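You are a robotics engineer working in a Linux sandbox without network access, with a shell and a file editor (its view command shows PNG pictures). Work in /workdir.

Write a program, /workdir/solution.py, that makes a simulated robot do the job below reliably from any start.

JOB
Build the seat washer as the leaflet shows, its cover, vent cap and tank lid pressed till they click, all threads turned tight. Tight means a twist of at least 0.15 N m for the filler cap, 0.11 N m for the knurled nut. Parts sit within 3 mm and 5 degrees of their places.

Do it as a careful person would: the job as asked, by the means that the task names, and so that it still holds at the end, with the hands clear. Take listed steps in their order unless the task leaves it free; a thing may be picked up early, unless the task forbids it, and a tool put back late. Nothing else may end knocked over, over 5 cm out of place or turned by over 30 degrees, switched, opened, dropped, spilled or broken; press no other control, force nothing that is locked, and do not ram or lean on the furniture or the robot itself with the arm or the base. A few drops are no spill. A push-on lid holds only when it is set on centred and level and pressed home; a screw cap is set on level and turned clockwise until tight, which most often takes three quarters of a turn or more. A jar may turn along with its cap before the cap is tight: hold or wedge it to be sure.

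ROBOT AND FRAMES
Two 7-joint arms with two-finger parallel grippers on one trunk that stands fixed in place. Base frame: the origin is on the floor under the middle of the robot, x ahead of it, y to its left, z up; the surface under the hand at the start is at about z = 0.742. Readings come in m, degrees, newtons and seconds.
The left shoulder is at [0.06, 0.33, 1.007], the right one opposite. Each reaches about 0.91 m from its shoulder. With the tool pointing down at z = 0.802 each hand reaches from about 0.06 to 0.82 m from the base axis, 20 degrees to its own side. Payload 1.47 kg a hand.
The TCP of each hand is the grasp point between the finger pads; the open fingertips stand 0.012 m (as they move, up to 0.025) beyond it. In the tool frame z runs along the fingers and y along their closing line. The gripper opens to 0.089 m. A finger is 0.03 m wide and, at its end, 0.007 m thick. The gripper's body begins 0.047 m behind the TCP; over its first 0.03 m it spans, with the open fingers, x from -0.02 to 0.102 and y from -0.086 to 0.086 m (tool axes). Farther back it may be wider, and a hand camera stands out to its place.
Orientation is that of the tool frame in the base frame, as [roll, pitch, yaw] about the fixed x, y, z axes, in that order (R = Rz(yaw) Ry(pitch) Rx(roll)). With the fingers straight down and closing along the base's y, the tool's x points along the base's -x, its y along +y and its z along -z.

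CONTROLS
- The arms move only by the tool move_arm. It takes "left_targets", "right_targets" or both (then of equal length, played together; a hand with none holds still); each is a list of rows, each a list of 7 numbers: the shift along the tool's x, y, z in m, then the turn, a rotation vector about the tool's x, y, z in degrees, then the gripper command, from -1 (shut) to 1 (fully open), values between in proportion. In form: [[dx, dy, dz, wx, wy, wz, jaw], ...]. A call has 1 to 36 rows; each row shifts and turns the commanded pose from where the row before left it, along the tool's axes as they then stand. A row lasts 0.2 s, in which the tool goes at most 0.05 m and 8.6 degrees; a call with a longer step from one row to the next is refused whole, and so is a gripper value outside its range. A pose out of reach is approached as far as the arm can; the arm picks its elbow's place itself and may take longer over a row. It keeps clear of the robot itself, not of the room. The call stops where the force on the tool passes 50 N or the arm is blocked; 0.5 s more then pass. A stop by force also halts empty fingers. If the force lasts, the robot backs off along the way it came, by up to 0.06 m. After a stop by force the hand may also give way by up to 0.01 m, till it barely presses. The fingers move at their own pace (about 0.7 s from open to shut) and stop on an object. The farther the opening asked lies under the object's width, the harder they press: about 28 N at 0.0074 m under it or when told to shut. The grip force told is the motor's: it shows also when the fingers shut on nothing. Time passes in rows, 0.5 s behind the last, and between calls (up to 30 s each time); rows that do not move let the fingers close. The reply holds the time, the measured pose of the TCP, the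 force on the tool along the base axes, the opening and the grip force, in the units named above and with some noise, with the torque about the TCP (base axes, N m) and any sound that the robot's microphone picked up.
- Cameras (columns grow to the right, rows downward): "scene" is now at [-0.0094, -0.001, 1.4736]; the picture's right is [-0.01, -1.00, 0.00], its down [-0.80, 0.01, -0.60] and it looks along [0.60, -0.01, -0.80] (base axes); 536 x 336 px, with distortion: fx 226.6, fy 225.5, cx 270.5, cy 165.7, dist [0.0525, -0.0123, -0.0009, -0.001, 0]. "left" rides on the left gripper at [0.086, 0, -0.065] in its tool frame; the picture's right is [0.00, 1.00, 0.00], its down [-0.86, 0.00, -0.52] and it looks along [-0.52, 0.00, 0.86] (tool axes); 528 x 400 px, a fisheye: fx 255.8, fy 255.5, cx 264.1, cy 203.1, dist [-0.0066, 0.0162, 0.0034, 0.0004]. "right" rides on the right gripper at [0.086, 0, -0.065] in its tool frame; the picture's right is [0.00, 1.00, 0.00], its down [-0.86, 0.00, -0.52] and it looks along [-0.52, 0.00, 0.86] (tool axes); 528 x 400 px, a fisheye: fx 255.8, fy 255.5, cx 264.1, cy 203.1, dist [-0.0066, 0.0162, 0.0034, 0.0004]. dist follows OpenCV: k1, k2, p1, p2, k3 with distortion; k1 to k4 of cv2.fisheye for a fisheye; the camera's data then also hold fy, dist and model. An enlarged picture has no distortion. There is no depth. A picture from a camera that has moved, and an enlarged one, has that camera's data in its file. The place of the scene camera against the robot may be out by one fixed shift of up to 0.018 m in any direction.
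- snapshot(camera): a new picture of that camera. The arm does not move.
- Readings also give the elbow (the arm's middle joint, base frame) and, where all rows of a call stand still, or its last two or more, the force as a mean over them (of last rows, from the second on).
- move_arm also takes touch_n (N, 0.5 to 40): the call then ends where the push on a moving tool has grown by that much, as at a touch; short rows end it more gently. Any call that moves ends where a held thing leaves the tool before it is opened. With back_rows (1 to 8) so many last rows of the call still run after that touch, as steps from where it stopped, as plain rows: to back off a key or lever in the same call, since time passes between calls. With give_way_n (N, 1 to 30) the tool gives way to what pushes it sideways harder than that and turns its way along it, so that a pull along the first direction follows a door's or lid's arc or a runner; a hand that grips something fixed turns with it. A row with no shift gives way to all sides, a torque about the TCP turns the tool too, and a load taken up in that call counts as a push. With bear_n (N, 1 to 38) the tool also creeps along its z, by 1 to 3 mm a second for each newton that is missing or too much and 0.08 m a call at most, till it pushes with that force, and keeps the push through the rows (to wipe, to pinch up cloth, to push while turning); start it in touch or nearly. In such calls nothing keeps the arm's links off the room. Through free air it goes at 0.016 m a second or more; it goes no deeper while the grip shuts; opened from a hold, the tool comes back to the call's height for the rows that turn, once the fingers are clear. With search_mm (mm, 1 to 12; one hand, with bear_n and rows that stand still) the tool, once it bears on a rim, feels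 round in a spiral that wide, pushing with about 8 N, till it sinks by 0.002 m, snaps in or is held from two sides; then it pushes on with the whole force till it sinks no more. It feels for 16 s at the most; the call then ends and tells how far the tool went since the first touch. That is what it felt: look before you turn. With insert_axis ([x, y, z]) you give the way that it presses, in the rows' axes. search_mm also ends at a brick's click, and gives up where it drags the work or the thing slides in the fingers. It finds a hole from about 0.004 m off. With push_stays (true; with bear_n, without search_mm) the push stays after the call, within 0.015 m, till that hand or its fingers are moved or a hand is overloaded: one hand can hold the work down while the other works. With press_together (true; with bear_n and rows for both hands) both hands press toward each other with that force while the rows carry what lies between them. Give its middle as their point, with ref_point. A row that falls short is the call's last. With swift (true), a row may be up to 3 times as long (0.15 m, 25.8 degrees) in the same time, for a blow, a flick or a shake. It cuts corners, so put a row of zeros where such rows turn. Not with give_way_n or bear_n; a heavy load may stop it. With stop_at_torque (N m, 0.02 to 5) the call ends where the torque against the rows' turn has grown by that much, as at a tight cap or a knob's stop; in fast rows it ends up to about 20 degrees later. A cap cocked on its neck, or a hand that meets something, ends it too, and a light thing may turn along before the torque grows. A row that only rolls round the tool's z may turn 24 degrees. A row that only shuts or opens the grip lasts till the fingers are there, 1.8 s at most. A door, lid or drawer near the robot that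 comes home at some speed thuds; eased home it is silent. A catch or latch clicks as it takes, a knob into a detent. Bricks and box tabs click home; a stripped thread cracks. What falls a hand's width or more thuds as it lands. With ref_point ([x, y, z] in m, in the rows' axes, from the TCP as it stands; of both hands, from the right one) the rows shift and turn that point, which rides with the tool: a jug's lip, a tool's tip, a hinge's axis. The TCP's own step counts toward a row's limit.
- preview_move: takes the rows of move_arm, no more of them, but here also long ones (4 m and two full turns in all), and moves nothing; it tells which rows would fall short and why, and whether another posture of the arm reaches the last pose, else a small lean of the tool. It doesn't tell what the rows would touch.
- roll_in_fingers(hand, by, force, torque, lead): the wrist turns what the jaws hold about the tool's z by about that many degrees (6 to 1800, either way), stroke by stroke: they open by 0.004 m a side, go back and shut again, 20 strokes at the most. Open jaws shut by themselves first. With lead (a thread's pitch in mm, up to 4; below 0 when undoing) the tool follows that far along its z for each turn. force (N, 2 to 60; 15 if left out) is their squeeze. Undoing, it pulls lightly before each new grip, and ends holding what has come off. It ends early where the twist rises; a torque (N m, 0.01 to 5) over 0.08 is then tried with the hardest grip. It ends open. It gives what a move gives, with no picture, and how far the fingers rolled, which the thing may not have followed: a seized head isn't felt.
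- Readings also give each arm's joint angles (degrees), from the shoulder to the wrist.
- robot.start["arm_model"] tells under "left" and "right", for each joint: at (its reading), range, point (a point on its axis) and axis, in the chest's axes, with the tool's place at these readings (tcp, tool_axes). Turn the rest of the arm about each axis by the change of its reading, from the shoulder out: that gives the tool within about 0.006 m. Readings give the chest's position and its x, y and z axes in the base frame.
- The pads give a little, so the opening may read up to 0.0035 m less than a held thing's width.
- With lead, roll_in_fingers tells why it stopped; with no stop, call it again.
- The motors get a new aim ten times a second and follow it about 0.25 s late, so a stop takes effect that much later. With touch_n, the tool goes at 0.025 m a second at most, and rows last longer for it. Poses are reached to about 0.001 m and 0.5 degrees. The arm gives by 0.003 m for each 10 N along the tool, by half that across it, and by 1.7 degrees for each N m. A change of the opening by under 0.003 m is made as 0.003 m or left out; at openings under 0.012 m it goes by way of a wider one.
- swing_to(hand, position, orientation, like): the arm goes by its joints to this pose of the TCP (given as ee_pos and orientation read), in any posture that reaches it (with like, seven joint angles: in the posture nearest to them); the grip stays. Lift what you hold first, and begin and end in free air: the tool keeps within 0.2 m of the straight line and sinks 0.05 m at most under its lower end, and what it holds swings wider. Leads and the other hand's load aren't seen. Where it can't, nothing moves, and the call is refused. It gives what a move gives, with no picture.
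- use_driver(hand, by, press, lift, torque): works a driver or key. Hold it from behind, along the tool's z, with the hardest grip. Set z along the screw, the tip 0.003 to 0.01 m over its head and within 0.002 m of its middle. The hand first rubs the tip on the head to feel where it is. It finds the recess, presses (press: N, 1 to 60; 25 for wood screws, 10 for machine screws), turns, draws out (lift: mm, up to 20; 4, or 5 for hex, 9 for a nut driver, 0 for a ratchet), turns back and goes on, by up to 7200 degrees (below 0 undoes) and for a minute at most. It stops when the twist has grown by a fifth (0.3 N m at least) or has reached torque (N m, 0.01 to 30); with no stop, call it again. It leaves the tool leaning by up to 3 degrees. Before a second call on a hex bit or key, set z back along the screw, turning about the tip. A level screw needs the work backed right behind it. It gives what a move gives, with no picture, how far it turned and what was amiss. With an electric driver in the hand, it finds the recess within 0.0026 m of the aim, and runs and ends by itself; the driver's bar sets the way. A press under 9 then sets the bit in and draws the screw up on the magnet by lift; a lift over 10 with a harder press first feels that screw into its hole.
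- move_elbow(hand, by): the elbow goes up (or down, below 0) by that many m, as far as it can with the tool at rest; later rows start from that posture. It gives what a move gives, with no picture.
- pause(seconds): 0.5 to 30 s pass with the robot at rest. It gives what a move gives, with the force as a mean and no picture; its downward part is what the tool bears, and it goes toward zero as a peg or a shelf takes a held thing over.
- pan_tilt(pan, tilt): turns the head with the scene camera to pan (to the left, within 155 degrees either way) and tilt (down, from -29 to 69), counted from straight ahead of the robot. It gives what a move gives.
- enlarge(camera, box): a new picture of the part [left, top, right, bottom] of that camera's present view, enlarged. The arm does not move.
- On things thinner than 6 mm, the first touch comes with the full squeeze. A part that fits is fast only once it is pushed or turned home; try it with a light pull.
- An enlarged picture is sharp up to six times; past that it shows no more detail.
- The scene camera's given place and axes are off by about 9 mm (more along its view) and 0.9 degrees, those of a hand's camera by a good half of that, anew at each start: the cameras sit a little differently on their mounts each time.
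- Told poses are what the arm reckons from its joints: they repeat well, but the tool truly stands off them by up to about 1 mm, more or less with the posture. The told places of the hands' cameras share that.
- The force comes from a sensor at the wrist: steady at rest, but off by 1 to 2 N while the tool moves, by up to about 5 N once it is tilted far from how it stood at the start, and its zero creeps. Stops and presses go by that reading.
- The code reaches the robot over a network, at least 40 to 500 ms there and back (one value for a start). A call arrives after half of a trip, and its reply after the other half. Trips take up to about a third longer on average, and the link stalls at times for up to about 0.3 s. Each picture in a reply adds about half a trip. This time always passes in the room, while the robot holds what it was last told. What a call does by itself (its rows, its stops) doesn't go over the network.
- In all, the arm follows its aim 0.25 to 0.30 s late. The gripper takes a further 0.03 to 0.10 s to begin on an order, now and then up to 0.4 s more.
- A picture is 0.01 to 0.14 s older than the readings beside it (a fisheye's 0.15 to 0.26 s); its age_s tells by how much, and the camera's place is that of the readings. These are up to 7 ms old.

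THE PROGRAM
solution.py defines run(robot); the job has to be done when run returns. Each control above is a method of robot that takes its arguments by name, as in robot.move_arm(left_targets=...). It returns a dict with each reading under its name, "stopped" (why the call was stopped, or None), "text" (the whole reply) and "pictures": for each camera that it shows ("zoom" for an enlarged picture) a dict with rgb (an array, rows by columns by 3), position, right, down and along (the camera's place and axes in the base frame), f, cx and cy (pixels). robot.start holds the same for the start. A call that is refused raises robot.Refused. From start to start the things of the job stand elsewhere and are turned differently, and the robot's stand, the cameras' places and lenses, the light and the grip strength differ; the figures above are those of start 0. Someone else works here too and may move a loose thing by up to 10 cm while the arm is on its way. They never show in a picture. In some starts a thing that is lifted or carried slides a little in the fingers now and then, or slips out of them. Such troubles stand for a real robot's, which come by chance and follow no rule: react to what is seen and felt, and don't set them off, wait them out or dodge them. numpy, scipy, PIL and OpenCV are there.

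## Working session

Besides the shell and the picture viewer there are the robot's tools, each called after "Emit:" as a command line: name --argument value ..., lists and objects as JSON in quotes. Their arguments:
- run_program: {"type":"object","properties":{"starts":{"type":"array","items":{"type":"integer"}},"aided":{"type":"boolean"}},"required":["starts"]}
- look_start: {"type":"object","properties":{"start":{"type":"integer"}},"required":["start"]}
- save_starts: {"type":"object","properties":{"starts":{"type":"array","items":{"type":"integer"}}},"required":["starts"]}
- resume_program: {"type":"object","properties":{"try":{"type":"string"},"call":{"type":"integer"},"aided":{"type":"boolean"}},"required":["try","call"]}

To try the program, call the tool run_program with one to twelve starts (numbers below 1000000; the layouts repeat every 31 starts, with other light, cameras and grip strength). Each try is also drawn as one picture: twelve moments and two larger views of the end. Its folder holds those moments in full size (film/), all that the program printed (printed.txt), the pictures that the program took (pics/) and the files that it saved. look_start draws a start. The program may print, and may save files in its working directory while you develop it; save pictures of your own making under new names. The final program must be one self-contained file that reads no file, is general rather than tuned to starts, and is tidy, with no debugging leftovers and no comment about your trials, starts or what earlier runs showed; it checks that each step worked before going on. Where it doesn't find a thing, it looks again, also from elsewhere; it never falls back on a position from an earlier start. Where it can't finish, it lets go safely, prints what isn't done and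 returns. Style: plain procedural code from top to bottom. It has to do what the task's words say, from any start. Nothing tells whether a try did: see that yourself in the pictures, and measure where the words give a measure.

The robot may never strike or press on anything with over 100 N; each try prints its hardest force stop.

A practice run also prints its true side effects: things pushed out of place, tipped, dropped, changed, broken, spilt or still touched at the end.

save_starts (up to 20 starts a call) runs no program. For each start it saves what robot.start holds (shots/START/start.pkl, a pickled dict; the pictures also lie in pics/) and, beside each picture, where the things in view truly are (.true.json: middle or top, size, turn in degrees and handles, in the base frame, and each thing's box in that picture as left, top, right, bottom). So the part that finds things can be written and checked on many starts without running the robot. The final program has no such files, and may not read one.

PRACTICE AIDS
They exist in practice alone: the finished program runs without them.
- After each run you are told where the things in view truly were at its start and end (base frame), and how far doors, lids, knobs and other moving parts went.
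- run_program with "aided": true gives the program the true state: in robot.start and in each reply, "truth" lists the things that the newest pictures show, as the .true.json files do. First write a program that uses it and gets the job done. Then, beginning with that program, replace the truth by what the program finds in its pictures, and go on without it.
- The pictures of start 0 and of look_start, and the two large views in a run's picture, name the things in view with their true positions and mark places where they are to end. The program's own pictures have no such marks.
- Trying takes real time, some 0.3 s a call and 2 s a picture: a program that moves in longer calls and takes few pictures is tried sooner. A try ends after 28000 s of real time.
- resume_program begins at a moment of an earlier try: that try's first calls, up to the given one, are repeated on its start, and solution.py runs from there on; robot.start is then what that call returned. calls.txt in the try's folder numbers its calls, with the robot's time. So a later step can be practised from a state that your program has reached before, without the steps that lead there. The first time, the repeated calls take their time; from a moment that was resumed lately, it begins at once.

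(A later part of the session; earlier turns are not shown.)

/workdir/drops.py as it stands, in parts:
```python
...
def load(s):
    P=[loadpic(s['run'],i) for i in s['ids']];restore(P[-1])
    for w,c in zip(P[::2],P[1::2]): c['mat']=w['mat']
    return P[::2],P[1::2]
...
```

View /workdir/v.png

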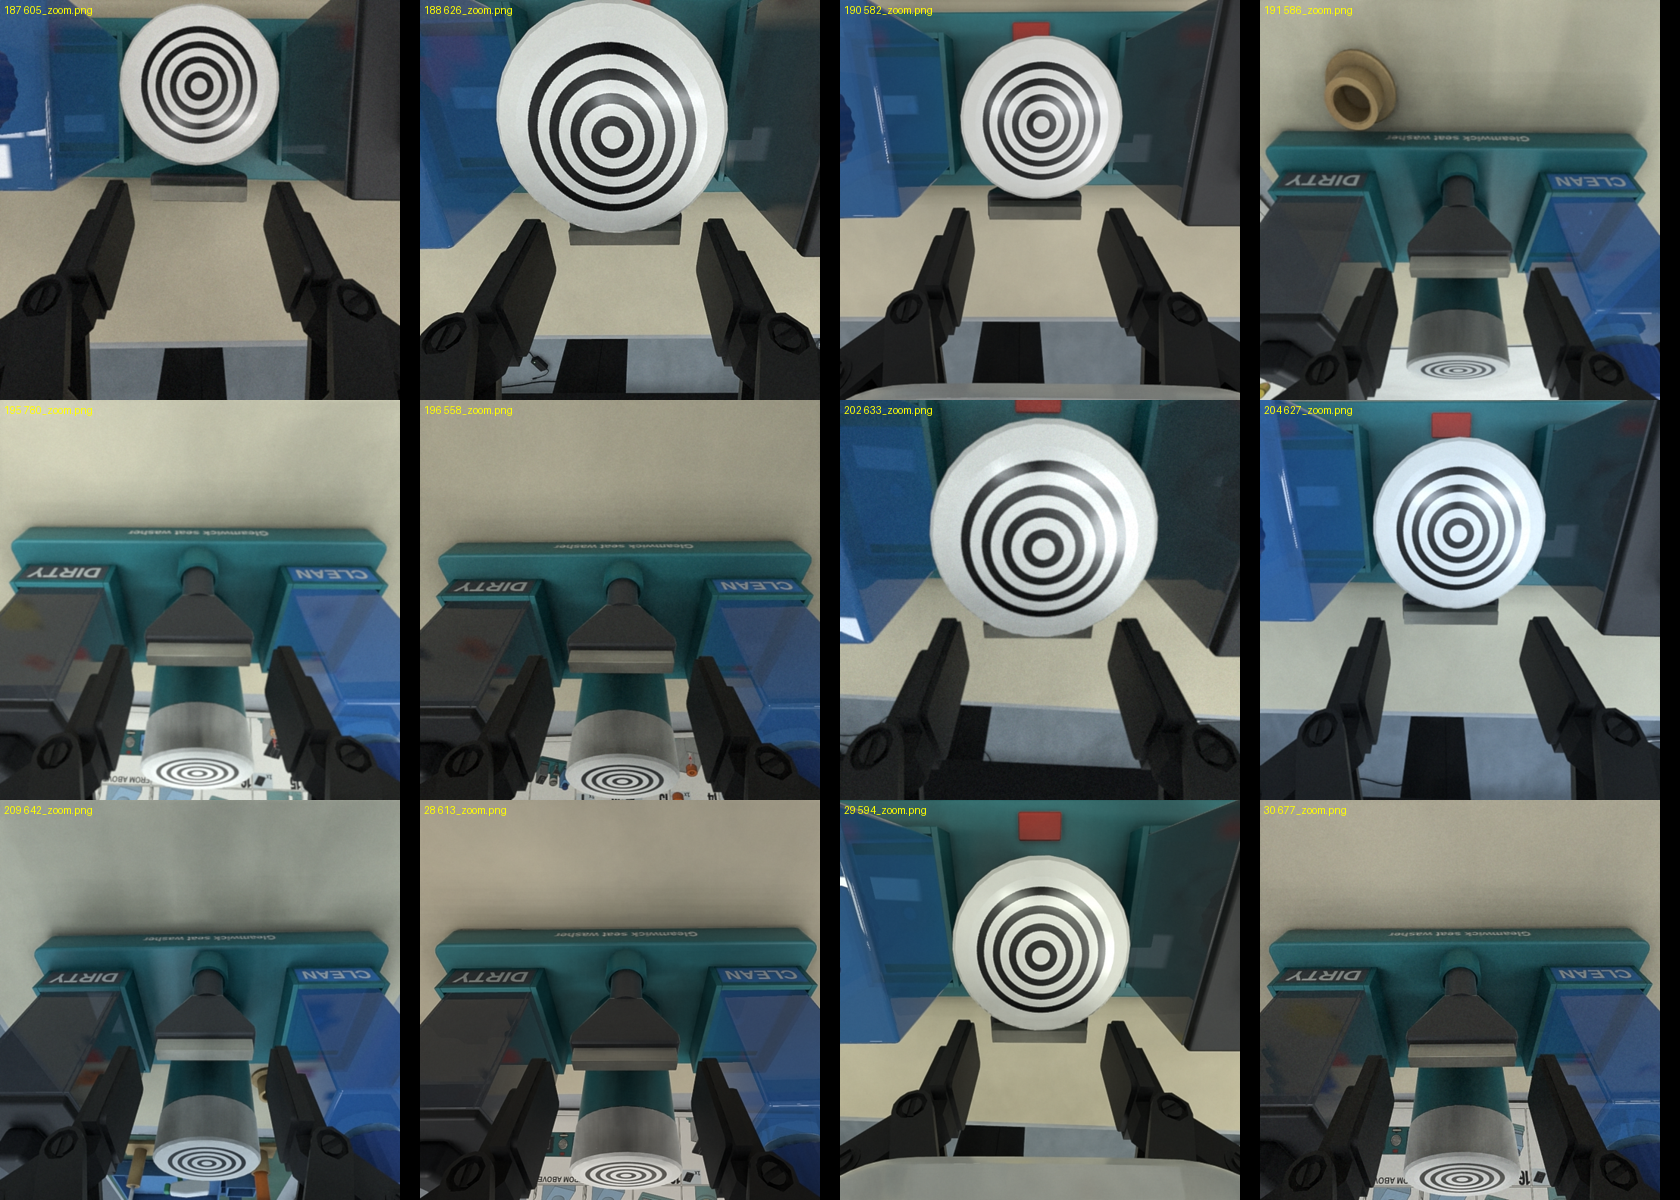

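```bash
cd /workdir && ls runs/047_start188/pics | grep png | sed -n 4,22p | tr '\n' ' '; grep -n enlarge runs/047_start188/calls.txt | head -18 | cut -d: -f2 | tr '\n' ';'; cat runs/047_start188/pics/031_zoom.json; python3 - <<'E'
from PIL import Image,ImageDraw
import glob,json,numpy as np
fs=sorted(glob.glob('runs/047_start188/pics/*zoom.png'))[4:16]
W=Image.new('RGB',(4*400,3*380))
for k,f in enumerate(fs):
    im=Image.open(f).convert('RGB');j=json.load(open(f[:-3]+'json'));d=ImageDraw.Draw(im)
    for (x,y),col in (((0.645,-0.09),(255,0,255)),((0.666,-0.112),(255,255,0))):
        P=np.array([(x+a,y+b,0.765) for a,b in ((-.07,-.135),(.07,-.135),(.07,.135),(-.07,.135),(-.07,-.135))])
        P=np.vstack([np.linspace(a,b,40) for a,b in zip(P,P[1:])])-j['position']
        z=P@j['along'];u=P@j['right']/z*j['f']+j['cx'];v=P@j['down']/z*j['f']+j['cy']
        for a,b,c in zip(u,v,z):
            if c>0.02 and abs(a)<2000 and abs(b)<2000: d.ellipse((a-2,b-2,a+2,b+2),fill=col)
    im.thumbnail((400,380));ImageDraw.Draw(im).text((4,4),f.split('/')[-1],fill=(255,0,0));W.paste(im,(k%4*400,k//4*380))
W.save('v.png')
E
```

```text
002_zoom.png 004_zoom.png 007_zoom.png 009_zoom.png 015_zoom.png 019_zoom.png 024_zoom.png 028_zoom.png 031_zoom.png 035_zoom.png 039_zoom.png 043_zoom.png 051_zoom.png 062_zoom.png 066_zoom.png 078_zoom.png 089_zoom.png 092_zoom.png 096_zoom.png 2 1.9 s enlarge;4 4.0 s enlarge;6 7.2 s enlarge;8 9.6 s enlarge;12 20.2 s enlarge;15 25.2 s enlarge;19 33.6 s enlarge;22 37.0 s enlarge;25 40.6 s enlarge;28 44.0 s enlarge;31 76.1 s enlarge;34 83.3 s enlarge;40 98.7 s enlarge;49 117.0 s enlarge;52 124.1 s enlarge;61 146.0 s enlarge;70 163.3 s enlarge;73 166.5 s enlarge;{"position": [0.5209, -0.3009, 1.0999], "right": [-0.0026, -1.0, 0.002], "down": [-0.9558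, 0.003, 0.2942], "along": [-0.2942, -0.0012, -0.9558], "f": 300.6, "cx": 264.1, "cy": 374.4, "age_s": 0.231}
```

View /workdir/v.png

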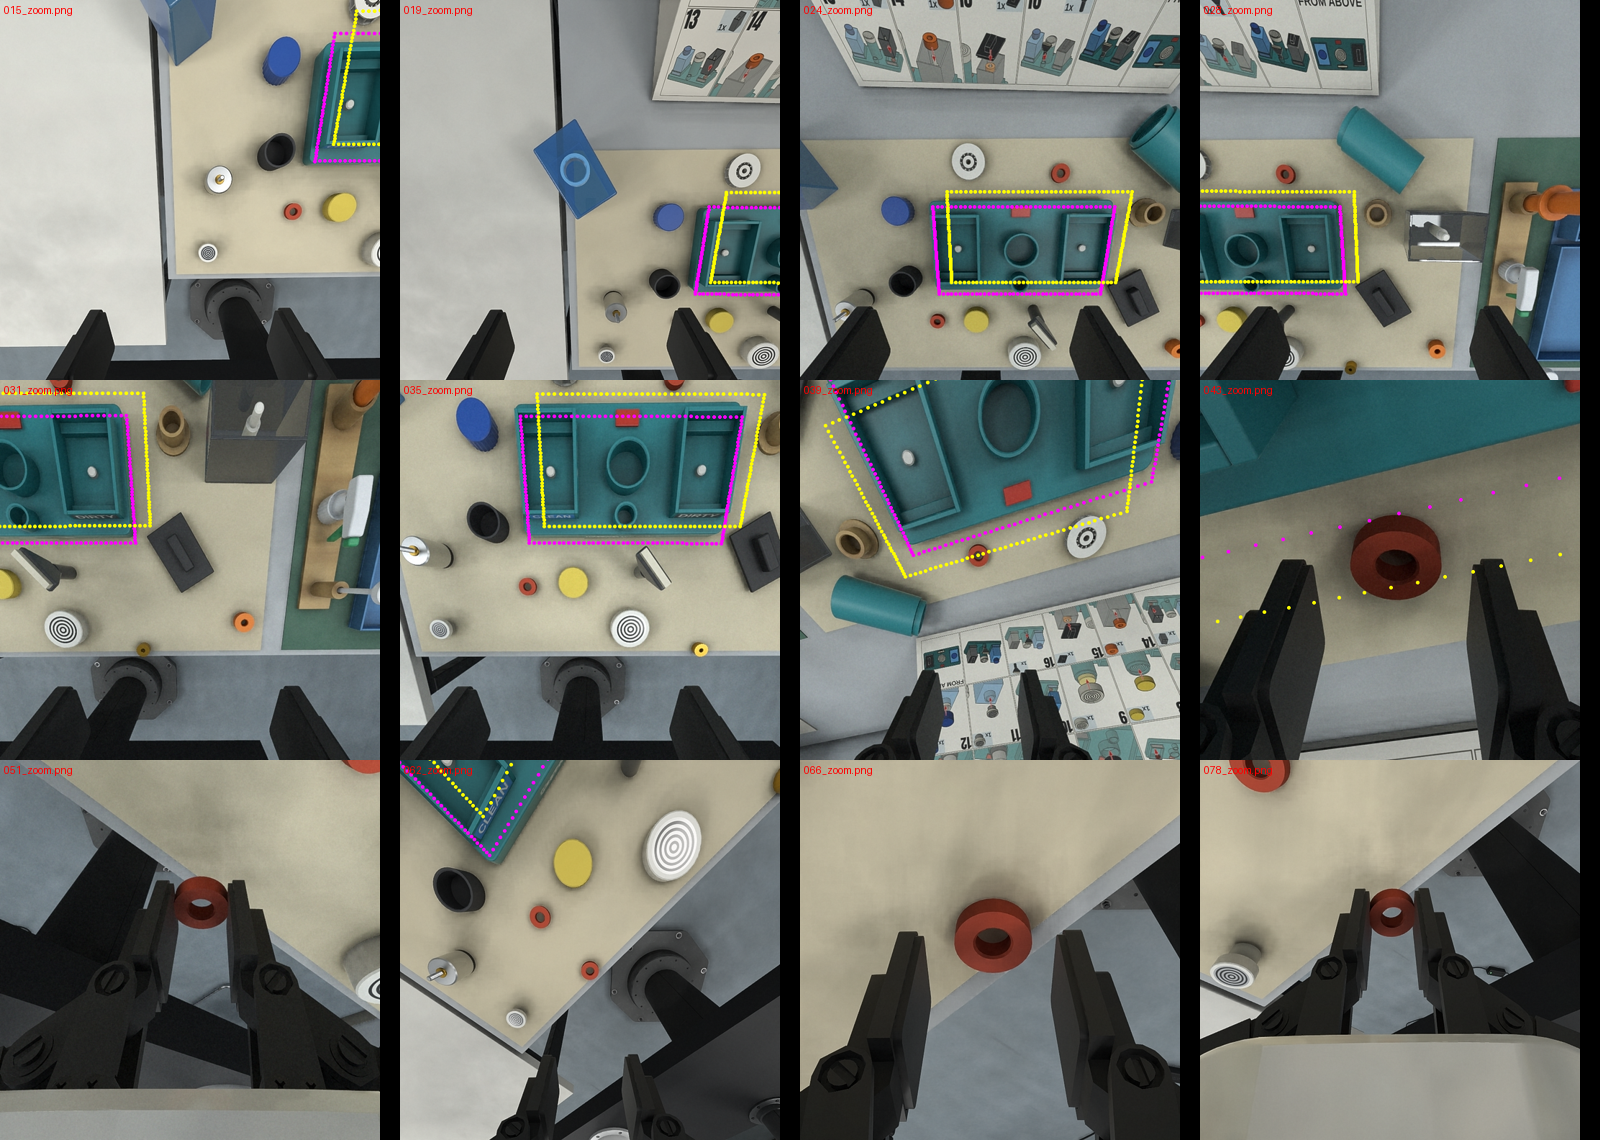

